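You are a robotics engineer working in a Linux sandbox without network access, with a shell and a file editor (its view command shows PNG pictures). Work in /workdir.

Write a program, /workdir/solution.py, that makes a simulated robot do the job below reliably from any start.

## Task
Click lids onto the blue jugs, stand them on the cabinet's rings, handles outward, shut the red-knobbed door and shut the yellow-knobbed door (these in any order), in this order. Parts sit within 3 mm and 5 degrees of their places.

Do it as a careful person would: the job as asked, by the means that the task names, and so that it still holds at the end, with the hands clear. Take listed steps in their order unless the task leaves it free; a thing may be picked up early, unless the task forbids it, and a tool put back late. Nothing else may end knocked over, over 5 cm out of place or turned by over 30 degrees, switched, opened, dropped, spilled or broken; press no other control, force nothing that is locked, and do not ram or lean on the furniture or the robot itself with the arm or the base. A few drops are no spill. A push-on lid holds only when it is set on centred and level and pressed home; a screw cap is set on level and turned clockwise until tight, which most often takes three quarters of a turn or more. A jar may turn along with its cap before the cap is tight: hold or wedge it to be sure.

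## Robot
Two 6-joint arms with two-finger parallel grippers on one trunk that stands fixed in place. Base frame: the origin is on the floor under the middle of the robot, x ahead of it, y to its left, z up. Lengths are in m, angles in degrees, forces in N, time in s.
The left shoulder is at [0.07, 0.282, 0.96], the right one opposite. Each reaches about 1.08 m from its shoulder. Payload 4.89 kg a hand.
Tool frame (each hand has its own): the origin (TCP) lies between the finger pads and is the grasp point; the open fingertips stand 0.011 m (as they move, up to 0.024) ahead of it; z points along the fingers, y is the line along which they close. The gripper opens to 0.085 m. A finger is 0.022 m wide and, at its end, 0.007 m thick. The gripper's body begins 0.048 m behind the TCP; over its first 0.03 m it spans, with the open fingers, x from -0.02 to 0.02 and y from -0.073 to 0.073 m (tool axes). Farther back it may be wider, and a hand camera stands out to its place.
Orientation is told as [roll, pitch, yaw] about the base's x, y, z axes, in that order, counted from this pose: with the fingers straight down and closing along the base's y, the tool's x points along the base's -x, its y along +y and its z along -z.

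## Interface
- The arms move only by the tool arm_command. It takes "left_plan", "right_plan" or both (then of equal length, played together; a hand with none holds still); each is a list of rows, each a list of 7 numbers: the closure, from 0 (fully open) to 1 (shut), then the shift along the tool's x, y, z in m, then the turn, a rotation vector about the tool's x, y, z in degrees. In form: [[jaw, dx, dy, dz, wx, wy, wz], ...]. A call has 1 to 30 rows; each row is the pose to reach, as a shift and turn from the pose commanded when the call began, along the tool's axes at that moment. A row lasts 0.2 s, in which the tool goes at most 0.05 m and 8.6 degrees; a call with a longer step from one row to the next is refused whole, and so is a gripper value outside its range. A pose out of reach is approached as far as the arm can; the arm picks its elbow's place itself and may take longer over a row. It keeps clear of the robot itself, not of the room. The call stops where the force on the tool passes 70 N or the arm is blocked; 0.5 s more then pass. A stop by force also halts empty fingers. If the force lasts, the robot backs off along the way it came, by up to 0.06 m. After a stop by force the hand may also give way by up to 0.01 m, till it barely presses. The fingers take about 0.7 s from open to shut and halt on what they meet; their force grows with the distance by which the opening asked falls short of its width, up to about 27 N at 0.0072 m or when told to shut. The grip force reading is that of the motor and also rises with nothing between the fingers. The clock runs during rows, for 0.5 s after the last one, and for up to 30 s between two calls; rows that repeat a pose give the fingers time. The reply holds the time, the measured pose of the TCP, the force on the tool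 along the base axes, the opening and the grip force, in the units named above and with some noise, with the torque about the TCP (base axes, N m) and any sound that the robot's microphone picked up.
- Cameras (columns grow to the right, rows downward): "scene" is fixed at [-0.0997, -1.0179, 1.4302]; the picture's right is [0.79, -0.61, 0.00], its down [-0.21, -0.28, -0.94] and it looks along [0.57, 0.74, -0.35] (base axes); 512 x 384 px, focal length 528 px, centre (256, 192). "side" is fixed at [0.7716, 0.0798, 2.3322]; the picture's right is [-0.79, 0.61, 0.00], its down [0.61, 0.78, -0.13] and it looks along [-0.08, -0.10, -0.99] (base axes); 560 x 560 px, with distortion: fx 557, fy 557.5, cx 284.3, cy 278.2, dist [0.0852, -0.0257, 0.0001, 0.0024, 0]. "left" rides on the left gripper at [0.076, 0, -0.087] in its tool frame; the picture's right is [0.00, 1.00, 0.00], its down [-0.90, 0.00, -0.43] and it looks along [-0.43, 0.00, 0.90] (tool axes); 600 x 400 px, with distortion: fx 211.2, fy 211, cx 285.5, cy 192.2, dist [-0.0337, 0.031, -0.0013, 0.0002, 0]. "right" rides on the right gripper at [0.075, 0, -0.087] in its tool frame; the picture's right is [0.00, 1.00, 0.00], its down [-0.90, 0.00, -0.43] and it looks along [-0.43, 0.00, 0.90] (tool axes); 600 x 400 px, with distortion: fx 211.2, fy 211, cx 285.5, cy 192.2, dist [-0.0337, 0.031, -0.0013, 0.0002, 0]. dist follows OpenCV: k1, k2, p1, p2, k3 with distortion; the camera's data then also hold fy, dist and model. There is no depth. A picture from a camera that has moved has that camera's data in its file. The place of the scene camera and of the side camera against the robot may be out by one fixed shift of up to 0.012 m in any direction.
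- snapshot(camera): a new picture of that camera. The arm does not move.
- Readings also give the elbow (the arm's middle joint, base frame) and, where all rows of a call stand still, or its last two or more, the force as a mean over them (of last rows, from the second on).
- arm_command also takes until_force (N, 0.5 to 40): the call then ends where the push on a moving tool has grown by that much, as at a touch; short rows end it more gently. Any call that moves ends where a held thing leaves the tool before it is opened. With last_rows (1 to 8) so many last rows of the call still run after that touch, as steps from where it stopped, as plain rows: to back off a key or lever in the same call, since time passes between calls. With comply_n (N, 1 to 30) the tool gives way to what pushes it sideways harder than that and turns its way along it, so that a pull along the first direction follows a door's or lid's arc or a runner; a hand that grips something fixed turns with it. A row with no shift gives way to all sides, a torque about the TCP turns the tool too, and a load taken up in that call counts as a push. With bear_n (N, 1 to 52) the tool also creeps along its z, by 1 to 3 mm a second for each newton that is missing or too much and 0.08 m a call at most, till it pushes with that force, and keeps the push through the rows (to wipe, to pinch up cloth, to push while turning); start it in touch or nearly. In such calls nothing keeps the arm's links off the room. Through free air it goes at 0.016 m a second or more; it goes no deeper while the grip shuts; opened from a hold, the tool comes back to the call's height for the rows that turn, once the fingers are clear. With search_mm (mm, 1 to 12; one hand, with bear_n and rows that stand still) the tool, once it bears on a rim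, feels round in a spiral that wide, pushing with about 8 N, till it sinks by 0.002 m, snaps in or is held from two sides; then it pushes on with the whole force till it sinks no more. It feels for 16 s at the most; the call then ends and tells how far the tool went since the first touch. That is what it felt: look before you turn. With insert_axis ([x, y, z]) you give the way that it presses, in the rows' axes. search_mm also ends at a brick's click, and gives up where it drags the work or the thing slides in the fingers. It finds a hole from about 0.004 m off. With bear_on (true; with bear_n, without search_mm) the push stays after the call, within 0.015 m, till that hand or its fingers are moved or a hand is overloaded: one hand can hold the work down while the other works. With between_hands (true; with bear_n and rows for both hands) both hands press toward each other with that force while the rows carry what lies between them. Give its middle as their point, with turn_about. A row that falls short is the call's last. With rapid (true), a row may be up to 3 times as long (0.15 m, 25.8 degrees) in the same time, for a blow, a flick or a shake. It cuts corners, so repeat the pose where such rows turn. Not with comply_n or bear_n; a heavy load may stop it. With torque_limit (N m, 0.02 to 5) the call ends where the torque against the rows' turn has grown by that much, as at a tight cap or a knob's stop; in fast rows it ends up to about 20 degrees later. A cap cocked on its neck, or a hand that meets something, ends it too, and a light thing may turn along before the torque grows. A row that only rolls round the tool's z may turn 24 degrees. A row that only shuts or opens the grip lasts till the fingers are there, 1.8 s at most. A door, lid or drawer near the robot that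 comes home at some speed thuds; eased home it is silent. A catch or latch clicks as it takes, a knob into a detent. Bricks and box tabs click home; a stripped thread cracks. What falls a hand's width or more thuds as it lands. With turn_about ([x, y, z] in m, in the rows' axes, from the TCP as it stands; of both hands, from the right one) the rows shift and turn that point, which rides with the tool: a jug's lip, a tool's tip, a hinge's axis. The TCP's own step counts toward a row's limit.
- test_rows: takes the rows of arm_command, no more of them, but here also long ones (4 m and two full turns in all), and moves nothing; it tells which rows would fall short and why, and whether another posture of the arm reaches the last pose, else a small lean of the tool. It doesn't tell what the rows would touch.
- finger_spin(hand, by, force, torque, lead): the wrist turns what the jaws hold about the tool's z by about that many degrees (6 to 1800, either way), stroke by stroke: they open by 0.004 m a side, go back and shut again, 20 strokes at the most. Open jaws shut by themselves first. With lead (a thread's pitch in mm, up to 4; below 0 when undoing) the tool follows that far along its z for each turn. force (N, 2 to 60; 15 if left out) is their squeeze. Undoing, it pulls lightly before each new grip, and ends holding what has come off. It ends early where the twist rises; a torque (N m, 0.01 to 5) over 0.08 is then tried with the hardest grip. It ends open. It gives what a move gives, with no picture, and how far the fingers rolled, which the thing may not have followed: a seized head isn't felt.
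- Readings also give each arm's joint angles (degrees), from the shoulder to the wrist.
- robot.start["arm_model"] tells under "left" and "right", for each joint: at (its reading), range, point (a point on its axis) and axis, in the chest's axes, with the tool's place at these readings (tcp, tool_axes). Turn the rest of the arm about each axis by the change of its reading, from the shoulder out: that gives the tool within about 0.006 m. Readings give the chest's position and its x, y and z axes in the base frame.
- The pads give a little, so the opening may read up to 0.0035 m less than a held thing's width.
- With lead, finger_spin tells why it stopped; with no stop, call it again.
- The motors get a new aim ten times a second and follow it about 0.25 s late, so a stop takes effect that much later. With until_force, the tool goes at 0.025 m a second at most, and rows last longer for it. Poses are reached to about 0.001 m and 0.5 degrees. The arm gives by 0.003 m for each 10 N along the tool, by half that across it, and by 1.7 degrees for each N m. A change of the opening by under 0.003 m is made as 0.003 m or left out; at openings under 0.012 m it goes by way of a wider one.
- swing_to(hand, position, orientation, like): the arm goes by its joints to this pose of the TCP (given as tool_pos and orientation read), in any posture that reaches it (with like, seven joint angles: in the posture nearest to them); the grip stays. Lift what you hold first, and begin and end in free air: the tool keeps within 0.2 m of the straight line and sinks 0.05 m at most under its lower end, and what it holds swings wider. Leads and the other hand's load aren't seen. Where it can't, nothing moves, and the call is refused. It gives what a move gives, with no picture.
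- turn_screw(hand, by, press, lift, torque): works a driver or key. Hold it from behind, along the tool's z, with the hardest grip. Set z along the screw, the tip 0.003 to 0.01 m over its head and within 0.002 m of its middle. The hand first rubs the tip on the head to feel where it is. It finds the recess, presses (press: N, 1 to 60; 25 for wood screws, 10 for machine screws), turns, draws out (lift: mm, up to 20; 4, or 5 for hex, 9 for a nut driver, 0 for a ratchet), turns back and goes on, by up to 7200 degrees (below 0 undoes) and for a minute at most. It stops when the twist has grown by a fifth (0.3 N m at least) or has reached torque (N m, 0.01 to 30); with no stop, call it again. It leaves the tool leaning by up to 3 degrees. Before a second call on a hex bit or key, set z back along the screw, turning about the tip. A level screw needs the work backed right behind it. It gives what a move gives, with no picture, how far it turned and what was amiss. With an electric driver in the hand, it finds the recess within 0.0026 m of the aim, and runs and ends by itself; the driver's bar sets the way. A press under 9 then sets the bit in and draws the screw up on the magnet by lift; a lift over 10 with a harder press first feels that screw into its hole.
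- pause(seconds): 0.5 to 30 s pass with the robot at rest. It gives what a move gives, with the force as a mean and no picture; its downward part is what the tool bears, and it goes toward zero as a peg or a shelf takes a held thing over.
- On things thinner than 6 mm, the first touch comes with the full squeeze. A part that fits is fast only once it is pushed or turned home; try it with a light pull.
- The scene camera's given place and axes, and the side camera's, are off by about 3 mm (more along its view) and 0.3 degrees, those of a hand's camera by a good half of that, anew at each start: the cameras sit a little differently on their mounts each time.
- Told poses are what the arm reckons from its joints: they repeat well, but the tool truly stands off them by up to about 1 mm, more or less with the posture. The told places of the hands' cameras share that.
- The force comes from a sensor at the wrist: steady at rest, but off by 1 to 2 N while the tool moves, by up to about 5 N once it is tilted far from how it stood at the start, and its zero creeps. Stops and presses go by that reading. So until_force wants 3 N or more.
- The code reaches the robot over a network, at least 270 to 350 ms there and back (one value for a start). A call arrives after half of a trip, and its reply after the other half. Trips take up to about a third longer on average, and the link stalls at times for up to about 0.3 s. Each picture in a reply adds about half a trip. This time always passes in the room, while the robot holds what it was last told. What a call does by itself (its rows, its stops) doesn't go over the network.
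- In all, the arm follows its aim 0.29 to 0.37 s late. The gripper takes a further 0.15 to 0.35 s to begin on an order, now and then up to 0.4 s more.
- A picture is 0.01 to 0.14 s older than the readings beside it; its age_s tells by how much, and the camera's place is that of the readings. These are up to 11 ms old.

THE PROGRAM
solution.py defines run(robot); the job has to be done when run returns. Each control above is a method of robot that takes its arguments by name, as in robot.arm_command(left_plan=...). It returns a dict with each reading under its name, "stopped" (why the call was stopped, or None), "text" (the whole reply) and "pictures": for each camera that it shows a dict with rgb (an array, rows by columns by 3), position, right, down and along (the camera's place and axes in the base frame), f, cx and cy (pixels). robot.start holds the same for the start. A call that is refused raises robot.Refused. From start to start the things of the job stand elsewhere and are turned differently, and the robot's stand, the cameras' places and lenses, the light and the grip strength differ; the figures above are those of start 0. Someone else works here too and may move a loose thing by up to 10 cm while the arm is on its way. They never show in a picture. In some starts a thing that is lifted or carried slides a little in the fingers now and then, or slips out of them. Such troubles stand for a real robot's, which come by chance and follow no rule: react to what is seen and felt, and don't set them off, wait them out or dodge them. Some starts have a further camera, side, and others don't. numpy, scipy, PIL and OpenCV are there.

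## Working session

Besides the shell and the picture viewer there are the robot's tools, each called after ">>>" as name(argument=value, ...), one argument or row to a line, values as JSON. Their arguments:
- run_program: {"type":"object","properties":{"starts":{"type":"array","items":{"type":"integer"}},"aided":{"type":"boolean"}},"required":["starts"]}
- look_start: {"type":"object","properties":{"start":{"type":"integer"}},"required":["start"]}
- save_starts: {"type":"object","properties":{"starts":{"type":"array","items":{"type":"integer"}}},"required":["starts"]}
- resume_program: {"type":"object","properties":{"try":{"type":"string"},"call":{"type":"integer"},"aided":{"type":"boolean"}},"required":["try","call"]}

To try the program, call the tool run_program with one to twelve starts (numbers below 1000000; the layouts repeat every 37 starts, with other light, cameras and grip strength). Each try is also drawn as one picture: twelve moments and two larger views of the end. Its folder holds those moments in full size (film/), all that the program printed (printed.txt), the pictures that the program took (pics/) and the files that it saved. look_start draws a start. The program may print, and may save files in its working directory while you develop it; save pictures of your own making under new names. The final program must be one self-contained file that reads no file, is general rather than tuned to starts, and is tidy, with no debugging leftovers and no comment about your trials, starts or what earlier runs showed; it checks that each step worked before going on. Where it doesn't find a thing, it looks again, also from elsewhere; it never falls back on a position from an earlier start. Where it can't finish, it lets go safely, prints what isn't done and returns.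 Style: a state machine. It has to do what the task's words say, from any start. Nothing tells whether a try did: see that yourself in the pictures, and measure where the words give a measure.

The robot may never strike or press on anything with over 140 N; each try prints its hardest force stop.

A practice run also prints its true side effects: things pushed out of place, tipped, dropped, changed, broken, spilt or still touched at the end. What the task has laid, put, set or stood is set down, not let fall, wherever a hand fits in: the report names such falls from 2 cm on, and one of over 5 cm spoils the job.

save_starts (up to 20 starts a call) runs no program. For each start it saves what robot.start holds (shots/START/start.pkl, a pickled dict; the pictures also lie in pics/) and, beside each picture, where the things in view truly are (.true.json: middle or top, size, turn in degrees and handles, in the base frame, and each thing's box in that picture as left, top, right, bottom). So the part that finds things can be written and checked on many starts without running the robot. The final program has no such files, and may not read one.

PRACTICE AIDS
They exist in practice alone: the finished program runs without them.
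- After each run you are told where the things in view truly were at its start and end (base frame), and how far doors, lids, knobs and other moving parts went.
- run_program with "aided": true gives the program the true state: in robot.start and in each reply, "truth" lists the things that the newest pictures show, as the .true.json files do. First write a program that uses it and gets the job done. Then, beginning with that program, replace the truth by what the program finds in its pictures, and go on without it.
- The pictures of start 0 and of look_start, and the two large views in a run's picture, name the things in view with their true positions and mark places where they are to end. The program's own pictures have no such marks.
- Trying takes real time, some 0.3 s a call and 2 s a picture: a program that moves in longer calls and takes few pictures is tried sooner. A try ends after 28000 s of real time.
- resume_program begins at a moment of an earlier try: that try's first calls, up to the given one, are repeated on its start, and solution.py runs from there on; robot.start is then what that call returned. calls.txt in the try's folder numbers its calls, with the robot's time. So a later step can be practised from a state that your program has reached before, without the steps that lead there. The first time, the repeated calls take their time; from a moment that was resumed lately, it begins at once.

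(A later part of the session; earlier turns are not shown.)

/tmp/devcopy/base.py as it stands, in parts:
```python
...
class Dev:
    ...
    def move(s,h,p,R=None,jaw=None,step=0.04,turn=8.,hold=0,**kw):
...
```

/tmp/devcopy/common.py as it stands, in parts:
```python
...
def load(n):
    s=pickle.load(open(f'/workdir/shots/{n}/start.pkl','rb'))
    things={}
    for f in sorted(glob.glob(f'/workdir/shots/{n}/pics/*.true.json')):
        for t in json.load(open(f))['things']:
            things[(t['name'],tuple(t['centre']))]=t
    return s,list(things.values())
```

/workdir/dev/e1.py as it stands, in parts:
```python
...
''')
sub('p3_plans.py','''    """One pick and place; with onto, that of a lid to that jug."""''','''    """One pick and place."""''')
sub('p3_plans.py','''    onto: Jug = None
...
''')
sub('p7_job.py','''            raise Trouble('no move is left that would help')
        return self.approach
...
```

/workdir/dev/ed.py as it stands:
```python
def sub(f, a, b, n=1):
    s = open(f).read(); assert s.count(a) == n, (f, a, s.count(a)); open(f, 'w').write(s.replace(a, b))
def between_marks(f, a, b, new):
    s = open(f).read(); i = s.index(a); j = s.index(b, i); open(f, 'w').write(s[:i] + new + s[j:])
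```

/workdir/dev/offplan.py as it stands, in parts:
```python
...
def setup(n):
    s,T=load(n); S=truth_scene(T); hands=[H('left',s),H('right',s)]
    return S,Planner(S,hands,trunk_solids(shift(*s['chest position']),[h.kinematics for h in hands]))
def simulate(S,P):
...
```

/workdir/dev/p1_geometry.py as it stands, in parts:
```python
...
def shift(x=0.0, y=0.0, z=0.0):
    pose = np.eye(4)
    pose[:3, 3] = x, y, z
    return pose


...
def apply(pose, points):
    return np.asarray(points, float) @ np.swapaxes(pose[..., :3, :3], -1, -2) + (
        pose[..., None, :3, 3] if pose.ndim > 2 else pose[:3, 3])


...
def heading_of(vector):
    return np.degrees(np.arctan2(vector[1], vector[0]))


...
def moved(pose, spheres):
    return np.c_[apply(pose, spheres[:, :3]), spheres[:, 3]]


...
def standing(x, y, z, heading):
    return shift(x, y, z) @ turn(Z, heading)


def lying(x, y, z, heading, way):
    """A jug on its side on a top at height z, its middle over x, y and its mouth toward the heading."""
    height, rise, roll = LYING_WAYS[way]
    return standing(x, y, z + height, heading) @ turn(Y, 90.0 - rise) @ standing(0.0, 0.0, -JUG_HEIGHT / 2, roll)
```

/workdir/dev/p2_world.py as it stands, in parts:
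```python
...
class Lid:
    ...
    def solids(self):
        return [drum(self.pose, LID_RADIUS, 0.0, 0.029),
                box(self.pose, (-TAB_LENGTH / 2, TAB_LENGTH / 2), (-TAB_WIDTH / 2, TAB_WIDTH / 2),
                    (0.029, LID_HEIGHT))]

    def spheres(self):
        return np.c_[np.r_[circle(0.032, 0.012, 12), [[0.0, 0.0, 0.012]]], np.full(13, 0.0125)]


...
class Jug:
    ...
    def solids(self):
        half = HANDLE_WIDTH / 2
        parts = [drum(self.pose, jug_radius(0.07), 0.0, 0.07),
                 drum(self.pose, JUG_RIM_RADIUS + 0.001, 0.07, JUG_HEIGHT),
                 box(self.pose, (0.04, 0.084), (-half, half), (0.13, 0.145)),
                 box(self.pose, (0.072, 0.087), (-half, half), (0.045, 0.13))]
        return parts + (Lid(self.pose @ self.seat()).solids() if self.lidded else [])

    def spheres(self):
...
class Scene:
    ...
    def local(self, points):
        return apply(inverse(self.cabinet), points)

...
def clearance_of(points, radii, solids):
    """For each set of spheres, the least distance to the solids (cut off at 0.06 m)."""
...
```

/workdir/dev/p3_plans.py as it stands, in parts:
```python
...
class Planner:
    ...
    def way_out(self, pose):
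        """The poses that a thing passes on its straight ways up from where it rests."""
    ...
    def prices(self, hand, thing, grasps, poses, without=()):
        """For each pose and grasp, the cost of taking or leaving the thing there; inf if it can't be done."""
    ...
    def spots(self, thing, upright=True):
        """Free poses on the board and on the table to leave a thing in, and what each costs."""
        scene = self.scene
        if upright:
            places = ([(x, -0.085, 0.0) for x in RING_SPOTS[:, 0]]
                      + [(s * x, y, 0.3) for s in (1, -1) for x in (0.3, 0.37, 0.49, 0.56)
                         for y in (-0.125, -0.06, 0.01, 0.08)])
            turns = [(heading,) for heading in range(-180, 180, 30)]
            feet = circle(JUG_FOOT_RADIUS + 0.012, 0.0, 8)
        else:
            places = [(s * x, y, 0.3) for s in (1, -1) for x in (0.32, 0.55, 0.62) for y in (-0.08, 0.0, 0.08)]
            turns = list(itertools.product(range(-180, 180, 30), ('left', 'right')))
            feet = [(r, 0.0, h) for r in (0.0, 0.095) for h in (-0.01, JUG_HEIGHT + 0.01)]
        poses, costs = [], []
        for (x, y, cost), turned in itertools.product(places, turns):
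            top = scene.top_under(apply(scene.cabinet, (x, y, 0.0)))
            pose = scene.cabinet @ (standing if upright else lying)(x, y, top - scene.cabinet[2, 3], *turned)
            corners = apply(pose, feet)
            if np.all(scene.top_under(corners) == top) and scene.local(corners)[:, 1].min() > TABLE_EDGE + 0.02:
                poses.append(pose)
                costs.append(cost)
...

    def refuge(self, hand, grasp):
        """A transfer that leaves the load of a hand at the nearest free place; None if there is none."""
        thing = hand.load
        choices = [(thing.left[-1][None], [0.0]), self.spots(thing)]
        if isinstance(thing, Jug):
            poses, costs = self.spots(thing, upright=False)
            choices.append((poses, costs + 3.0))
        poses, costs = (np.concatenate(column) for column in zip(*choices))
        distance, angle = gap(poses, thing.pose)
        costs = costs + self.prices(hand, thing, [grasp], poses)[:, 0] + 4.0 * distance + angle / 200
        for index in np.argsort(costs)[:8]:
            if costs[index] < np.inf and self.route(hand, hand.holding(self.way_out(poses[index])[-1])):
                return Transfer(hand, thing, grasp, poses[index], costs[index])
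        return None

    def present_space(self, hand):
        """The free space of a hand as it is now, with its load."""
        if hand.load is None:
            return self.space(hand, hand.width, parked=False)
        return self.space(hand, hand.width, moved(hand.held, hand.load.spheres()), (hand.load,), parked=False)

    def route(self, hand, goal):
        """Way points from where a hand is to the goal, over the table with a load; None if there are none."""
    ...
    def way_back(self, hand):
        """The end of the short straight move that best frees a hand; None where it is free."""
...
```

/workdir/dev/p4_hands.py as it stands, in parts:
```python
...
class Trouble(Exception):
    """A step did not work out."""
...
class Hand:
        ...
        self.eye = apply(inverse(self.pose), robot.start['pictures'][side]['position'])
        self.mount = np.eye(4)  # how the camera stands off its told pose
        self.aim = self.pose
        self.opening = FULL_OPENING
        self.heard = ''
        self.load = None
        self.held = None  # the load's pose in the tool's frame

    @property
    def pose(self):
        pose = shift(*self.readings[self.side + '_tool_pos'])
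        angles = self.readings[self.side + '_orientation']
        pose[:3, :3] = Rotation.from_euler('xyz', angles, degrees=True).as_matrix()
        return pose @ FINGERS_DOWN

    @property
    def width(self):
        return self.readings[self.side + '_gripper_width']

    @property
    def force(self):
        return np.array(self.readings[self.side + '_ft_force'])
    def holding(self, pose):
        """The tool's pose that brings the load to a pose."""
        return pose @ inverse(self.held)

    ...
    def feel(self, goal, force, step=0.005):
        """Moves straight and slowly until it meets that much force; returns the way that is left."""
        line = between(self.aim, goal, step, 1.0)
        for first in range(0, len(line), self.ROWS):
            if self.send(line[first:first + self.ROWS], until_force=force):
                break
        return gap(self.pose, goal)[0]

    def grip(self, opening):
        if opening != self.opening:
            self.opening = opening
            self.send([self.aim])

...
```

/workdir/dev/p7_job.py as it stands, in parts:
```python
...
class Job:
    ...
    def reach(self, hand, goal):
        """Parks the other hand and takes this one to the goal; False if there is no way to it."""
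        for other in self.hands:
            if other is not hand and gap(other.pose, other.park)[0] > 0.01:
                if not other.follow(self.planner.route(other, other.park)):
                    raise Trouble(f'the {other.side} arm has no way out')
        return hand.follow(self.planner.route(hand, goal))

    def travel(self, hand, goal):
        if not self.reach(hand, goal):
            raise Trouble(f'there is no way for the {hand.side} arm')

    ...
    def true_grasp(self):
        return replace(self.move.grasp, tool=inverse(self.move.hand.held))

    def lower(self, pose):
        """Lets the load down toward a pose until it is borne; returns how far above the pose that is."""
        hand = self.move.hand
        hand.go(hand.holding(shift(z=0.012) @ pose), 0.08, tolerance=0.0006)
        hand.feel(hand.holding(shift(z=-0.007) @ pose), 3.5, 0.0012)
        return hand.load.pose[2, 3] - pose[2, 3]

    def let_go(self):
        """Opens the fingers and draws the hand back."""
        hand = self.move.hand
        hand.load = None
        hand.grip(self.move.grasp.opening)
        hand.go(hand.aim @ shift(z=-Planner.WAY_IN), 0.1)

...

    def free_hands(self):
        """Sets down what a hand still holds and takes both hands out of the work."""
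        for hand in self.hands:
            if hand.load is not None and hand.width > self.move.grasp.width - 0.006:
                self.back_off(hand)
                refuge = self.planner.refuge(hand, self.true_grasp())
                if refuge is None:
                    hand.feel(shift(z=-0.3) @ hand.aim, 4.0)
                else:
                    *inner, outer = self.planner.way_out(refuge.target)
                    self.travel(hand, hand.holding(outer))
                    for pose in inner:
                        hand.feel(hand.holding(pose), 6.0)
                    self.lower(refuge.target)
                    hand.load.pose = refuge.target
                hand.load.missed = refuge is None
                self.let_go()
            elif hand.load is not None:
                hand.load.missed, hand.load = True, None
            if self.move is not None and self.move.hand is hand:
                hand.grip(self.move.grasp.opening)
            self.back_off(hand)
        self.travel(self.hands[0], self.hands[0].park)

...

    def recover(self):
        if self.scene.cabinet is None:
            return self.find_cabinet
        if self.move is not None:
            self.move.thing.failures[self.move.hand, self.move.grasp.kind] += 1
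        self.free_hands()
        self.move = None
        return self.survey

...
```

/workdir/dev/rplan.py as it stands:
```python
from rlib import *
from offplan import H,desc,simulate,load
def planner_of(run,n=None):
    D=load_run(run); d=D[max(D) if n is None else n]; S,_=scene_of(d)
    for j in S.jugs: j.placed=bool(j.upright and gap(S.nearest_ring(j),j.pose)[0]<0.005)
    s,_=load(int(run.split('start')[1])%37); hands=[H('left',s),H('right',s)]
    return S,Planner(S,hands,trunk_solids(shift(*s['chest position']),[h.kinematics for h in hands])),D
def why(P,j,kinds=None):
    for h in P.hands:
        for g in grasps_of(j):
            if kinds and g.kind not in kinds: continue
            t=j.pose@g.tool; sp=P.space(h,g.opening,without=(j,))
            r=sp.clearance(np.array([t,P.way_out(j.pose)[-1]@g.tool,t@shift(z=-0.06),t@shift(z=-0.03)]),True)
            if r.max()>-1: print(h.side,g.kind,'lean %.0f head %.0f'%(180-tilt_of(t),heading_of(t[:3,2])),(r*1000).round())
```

```bash
cd /workdir/dev; python3 - <<'EOF'
from ed import *
sub('p3_plans.py',"""            places = [(s * x, y, 0.3) for s in (1, -1) for x in (0.32, 0.55, 0.62) for y in (-0.08, 0.0, 0.08)]
            turns = list(itertools.product(range(-180, 180, 30), ('left', 'right')))
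""","""            places = [(s * x, y, 0.3) for s in (1, -1) for x in (0.32, 0.52, 0.55, 0.62)
                      for y in (-0.1, -0.06, 0.0, 0.08)]
            turns = list(itertools.product(range(-180, 180, 15), ('left', 'right')))
""")
EOF
cat > q23.py <<'EOF'
from offplan import *
np.set_printoptions(precision=0, suppress=True, linewidth=200)
for n in range(37):
    S,P=setup(n); I=inverse(S.cabinet)
    print(n,*[np.r_[S.local(l.middle)[:2]*1000,heading_of((I@l.pose)[:3,0])] for l in S.lids],'  |  ',*[np.r_[S.local(l.middle)[:2]*1000,heading_of((I@l.pose)[:3,0])] for l in S.jugs])
EOF
python3 q23.py
```

```text
0 [-125. -116.   60.] [   0. -115.  100.] [ 125. -115.  140.]   |   [-275.  117. -146.] [-350.  -67. -110.] [547. -28. -75.]
1 [-124. -115.   60.] [   0. -115.  100.] [ 125. -115.  140.]   |   [-345.  127.  164.] [-396.  -22.  -33.] [414.  -0.  86.]
2 [-126. -160.  -97.] [   0. -115.  100.] [ 125. -115.  140.]   |   [-309.   73.   76.] [-345. -136.  105.] [405. -65. -70.]
3 [-124. -115.   60.] [  -0. -115.  100.] [ 131. -161.   16.]   |   [-285.  123. -149.] [-330. -151.  115.] [433. -56. 169.]
4 [-124. -115.   60.] [   0. -115.  100.] [ 125. -115.  140.]   |   [-264.   69.  122.] [-396. -101.  157.] [335. -75.   4.]
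5 [-126.  -78.  -97.] [   0. -115.  100.] [ 125. -115.  140.]   |   [-295.   26.    8.] [-417. -112.   86.] [ 367. -106.   67.]
6 [-125. -115.   60.] [   0. -115.  100.] [ 125. -115.  140.]   |   [-406.  124.  132.] [-350.  -67. -110.] [411. -29. 155.]
7 [-126. -115.   60.] [   0. -115.  100.] [ 123. -144. -104.]   |   [-407.  122.   58.] [-364.  -94. -160.] [ 354. -123.  -23.]
8 [-124. -115.   60.] [  -0. -115.  100.] [ 122. -129.    5.]   |   [-305.   -2.   10.] [-370. -143. -177.] [424. -66. -93.]
9 [-126. -115.   60.] [  -0. -157.    1.] [ 111. -158.  -88.]   |   [-328.  120.   -7.] [-346. -148.   92.] [ 378. -127.  -36.]
10 [-134.  -89.   76.] [   0. -115.  100.] [ 125. -115.  140.]   |   [-352.  120.   46.] [-302.  -18. -101.] [263.  36. -78.]
11 [-139. -123.   87.] [   0. -115.  100.] [ 125. -115.  140.]   |   [-546.  140. -101.] [-385. -149.   73.] [ 358.  -76. -135.]
12 [-128.  -94.  148.] [  -0. -115.  100.] [ 126. -115.  140.]   |   [-377.   59.  165.] [-355. -111.   27.] [ 370. -116.  -96.]
13 [-125. -115.   60.] [   0. -115.  100.] [ 125. -115.  140.]   |   [-357.   57.   51.] [-543. -108.  -79.] [379. -32. 152.]
14 [-124. -115.   60.] [   0. -115.  100.] [ 126. -160. -146.]   |   [-361.   99.  -20.] [-350. -120.  150.] [400. -53.  -9.]
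15 [-125. -114.   60.] [ -7. -56.  90.] [ 136. -140.  -82.]   |   [-357.  125.   57.] [-381. -156.   42.] [422.  -9. -74.]
16 [-262.  122.  -62.] [  -1. -115.  100.] [ 124. -115.  140.]   |   [-437.   53.  -13.] [-544.  -29.  -93.] [ 318.   29. -107.]
17 [-262.   72. -177.] [   0. -115.  100.] [ 127. -144. -157.]   |   [-392.   67.  106.] [-423. -121.   41.] [ 397. -129.  146.]
18 [-124. -115.   60.] [   0. -115.  100.] [ 129. -141.  170.]   |   [-344.  119. -109.] [-352. -136. -143.] [316. -37.  65.]
19 [-124. -115.   60.] [   0. -115.  100.] [ 125. -115.  140.]   |   [-326.   70.  172.] [-395. -134.   40.] [ 386. -103.  134.]
20 [-124. -115.   60.] [  4. -85.  78.] [ 124. -162.  175.]   |   [-412.   92.  140.] [-391.  -42.  -12.] [ 387.  -13. -162.]
21 [-124. -115.   60.] [   0. -115.  100.] [ 125. -115.  140.]   |   [-280.  123.  151.] [-308.  -18. -110.] [ 364.  -82. -171.]
22 [-124. -115.   60.] [   0. -115.  100.] [ 125. -115.  140.]   |   [-391.   45.   50.] [-408. -127.  178.] [ 396.   28. -139.]
23 [-126. -115.   60.] [  -1. -115.  100.] [ 124. -115.  140.]   |   [-542.   42.  -91.] [-411. -105.  175.] [ 346. -101.   86.]
24 [-128.  -64.    7.] [   1. -115.  100.] [ 121. -135. -103.]   |   [-409.   86.    4.] [-385. -124.   25.] [379. -31. -60.]
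25 [-123. -150.  -81.] [   0. -115.  100.] [ 125. -115.  140.]   |   [-414.   83.   17.] [-406. -103. -152.] [ 385. -113.    9.]
26 [-125. -115.   60.] [   0. -115.  100.] [ 125. -115.  140.]   |   [-383.  101.  -85.] [-427.  -74.  -21.] [ 329.  -12. -126.]
27 [-126. -115.   60.] [   0. -115.  100.] [ 125. -115.  140.]   |   [-305.   70.   61.] [-406. -123.  121.] [381. -94. 146.]
28 [-124. -115.   60.] [   0. -115.  100.] [141. -99. 178.]   |   [-532.  190.   83.] [-343. -157.   89.] [ 383.  -42. -149.]
29 [-139.  -86.  -96.] [  13. -151.  155.] [ 137. -161.  179.]   |   [-289.  117.   12.] [-418.  -78.  -90.] [353. -72. 154.]
30 [-125. -115.   60.] [  -4. -101.   86.] [ 125. -115.  140.]   |   [-306.   64. -180.] [-386.  -76. -173.] [404. -98. -85.]
31 [-125. -116.   60.] [   0. -115.  100.] [ 125. -115.  140.]   |   [-421.   92.   -9.] [-362. -130.   47.] [413.   6. 121.]
32 [-120.  -68.    4.] [  -1. -115.  100.] [ 124. -115.  140.]   |   [-556.   65.  180.] [-553.  -71.  -97.] [391.  21. -82.]
33 [-126. -115.   60.] [   0. -115.  100.] [ 125. -115.  140.]   |   [-324.  115. -110.] [-350.  -67. -110.] [319.   1. -99.]
34 [-126. -115.   60.] [  -1. -115.  100.] [ 130. -152.  -80.]   |   [-283.  117.  -58.] [-548.  -25.   84.] [367.   1. 152.]
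35 [-117. -120.   25.] [-261.   42.   83.] [  22. -151.   54.]   |   [-382.  125.  167.] [-432. -149.   17.] [377. -37.  23.]
36 [-123. -138.  105.] [ -5. -97. -97.] [ 128.  -88. -170.]   |   [-403.   21.  111.] [-408. -154.  129.] [315.  -3. -81.]
```

```bash
cd /workdir/dev; python3 - <<'EOF'
from ed import *
between_marks('p7_job.py','    def free_hands(self):','    def recover(self):','''    def put_away(self):
        """Sets the load down at the nearest free place, or straight below where there is no way to one."""
        hand = self.move.hand
        self.back_off(hand)
        refuges = self.planner.refuges(hand, self.true_grasp())
        refuge = next(itertools.islice(refuges, self.tries['refuge'], None), None)
        self.tries['refuge'] += 1
        if refuge is None:
            if hand.feel(shift(z=-0.45) @ hand.aim, 4.0) < 0.005:
                raise Trouble('there is nothing to set the load on')
        else:
            *inner, outer = self.planner.way_out(refuge)
            self.travel(hand, hand.holding(outer))
            for pose in inner:
                hand.feel(hand.holding(pose), 6.0)
            self.lower(refuge)
            hand.load.pose = refuge
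        hand.load.missed = refuge is None
        self.let_go()

    def free_hands(self):
        """Sets down what a hand still holds and takes both hands out of the work."""
        if self.move is not None:
            hand = self.move.hand
            if hand.load is not None and hand.width > self.move.grasp.width - 0.006:
                self.put_away()
            elif hand.load is not None:
                hand.load.missed, hand.load = True, None
            hand.grip(self.move.grasp.opening)
        self.tries['refuge'] = 0
        for hand in self.hands:
            if not hand.parked:
                self.back_off(hand)
        self.travel(self.hands[0], self.hands[0].park)

    def back_off(self, hand):
        for _ in range(4):
            pose = self.planner.way_back(hand)
            if pose is None:
                break
            hand.feel(pose, 10.0)

''')
sub('p7_job.py',"if other is not hand and gap(other.pose, other.park)[0] > 0.01:","if other is not hand and not other.parked:")
sub('p4_hands.py','''    @property
    def width(self):''','''    @property
    def parked(self):
        return gap(self.pose, self.park)[0] < 0.01

    @property
    def width(self):''')
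between_marks('p3_plans.py','    def refuge(self, hand, grasp):','    def present_space','''    def refuges(self, hand, grasp):
        """The free poses that a hand can leave its load in, the nearest first."""
        thing = hand.load
        choices = [(thing.left[-1][None], [0.0]), self.spots(thing)]
        if isinstance(thing, Jug):
            poses, costs = self.spots(thing, upright=False)
            choices.append((poses, costs + 3.0))
        poses, costs = (np.concatenate(column) for column in zip(*choices))
        distance, angle = gap(poses, thing.pose)
        costs = costs + self.prices(hand, thing, [grasp], poses)[:, 0] + 4.0 * distance + angle / 200
        for index in np.argsort(costs)[:12]:
            if costs[index] < np.inf and self.route(hand, hand.holding(self.way_out(poses[index])[-1])):
                yield poses[index]

''')
EOF
cat > synth.py <<'EOF'
from offplan import *
def free(S,t,m=0.003):
    sp=moved(t.pose,t.spheres())
    return clearance_of(sp[None,:,:3],sp[:,3],[s for s in S.solids() if not s.support])[0]>m
def make(k):
    rng=np.random.default_rng(1000+k); S,P=setup(int(rng.integers(37))); S.jugs=[]; S.lids=[]; C=S.cabinet
    base=P.hands[1].kinematics.base
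    for side in ((-1,-1,1) if rng.random()<0.85 else (-1,1,1)):
        while True:
            y=rng.uniform(-0.16,0.13)
            if rng.random()<(0.15 if side<0 else 0.15):
                if side>0 and np.linalg.norm((apply(C,(0.44,y,0))-base)[:2])>1.03: continue
                j=Jug(C@lying(side*rng.uniform(0.53,0.556),y+rng.uniform(-0.03,0.06),-0.012,90-90*side+rng.uniform(-14,14),rng.choice(['left','right','on handle'],p=[0.46,0.46,0.08])))
            else:
                j=Jug(C@standing(side*rng.uniform(0.26,0.438),y,0,rng.uniform(-180,180)))
                if side>0 and np.linalg.norm((j.middle-base)[:2])>1.03: continue
            if free(S,j): S.jugs.append(j); break
    for x in (-0.125,0,0.125):
        while True:
            r=rng.random()
            p=(x,-0.115) if r<0.5 else (x+rng.uniform(-0.015,0.015),rng.uniform(-0.162,-0.056)) if r<0.94 else (rng.choice([-1,-1,1])*rng.uniform(0.26,0.3),rng.uniform(0.0,0.125))
            l=Lid(C@standing(*p,0,rng.uniform(-180,180)))
            if free(S,l,0.001): S.lids.append(l); break
    return S,P
def show(S): return ' '.join('%s(%.2f,%.2f)'%('L' if isinstance(t,Lid) else 'J' if t.upright else 'ly',*S.local(t.middle)[:2]) for t in S.jugs+[l for l in S.lids if abs(S.local(l.middle)[0])>0.2])
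if __name__=='__main__':
    for k in (range(*map(int,sys.argv[2:5])) if sys.argv[1]=='r' else map(int,sys.argv[1:])):
        S,P=make(k); d=show(S); t=time.time(); out,ok=simulate(S,P)
        print(k,'OK' if ok else 'FAIL',len(out),'%.0fs'%(time.time()-t),'C(%.2f,%.2f,%.0f)'%(*S.cabinet[:2,3],heading_of(S.cabinet[:3,0])),d,'|',*out,flush=True)
EOF
export OMP_NUM_THREADS=1; cat > q21.py <<'EOF'
from rplan import *
S,P,D=planner_of('022_start185',145); t=time.time()
print(simulate(S,P),time.time()-t)
EOF
python3 q21.py; (nohup python3 synth.py r 0 120 2 > s0.txt 2>&1 &); (nohup python3 synth.py r 1 120 2 > s1.txt 2>&1 &); ./devh.sh; tail -1 hook.py
```

```text
(['r-flat39>41(0.48,-0.04,lie)', 'r-flat30>105(0.37,-0.13)', 'r-LID0!EDGE', 'l-tab0>0(-0.00,-0.09)', 'r-RING65', 'r-RING65', 'r-tab0>0(0.37,-0.13)', 'r-RING65'], True) 35.89388418197632
SALT = 0; KINDS = ['jug', 'jug', 'jug', 'lid']
```

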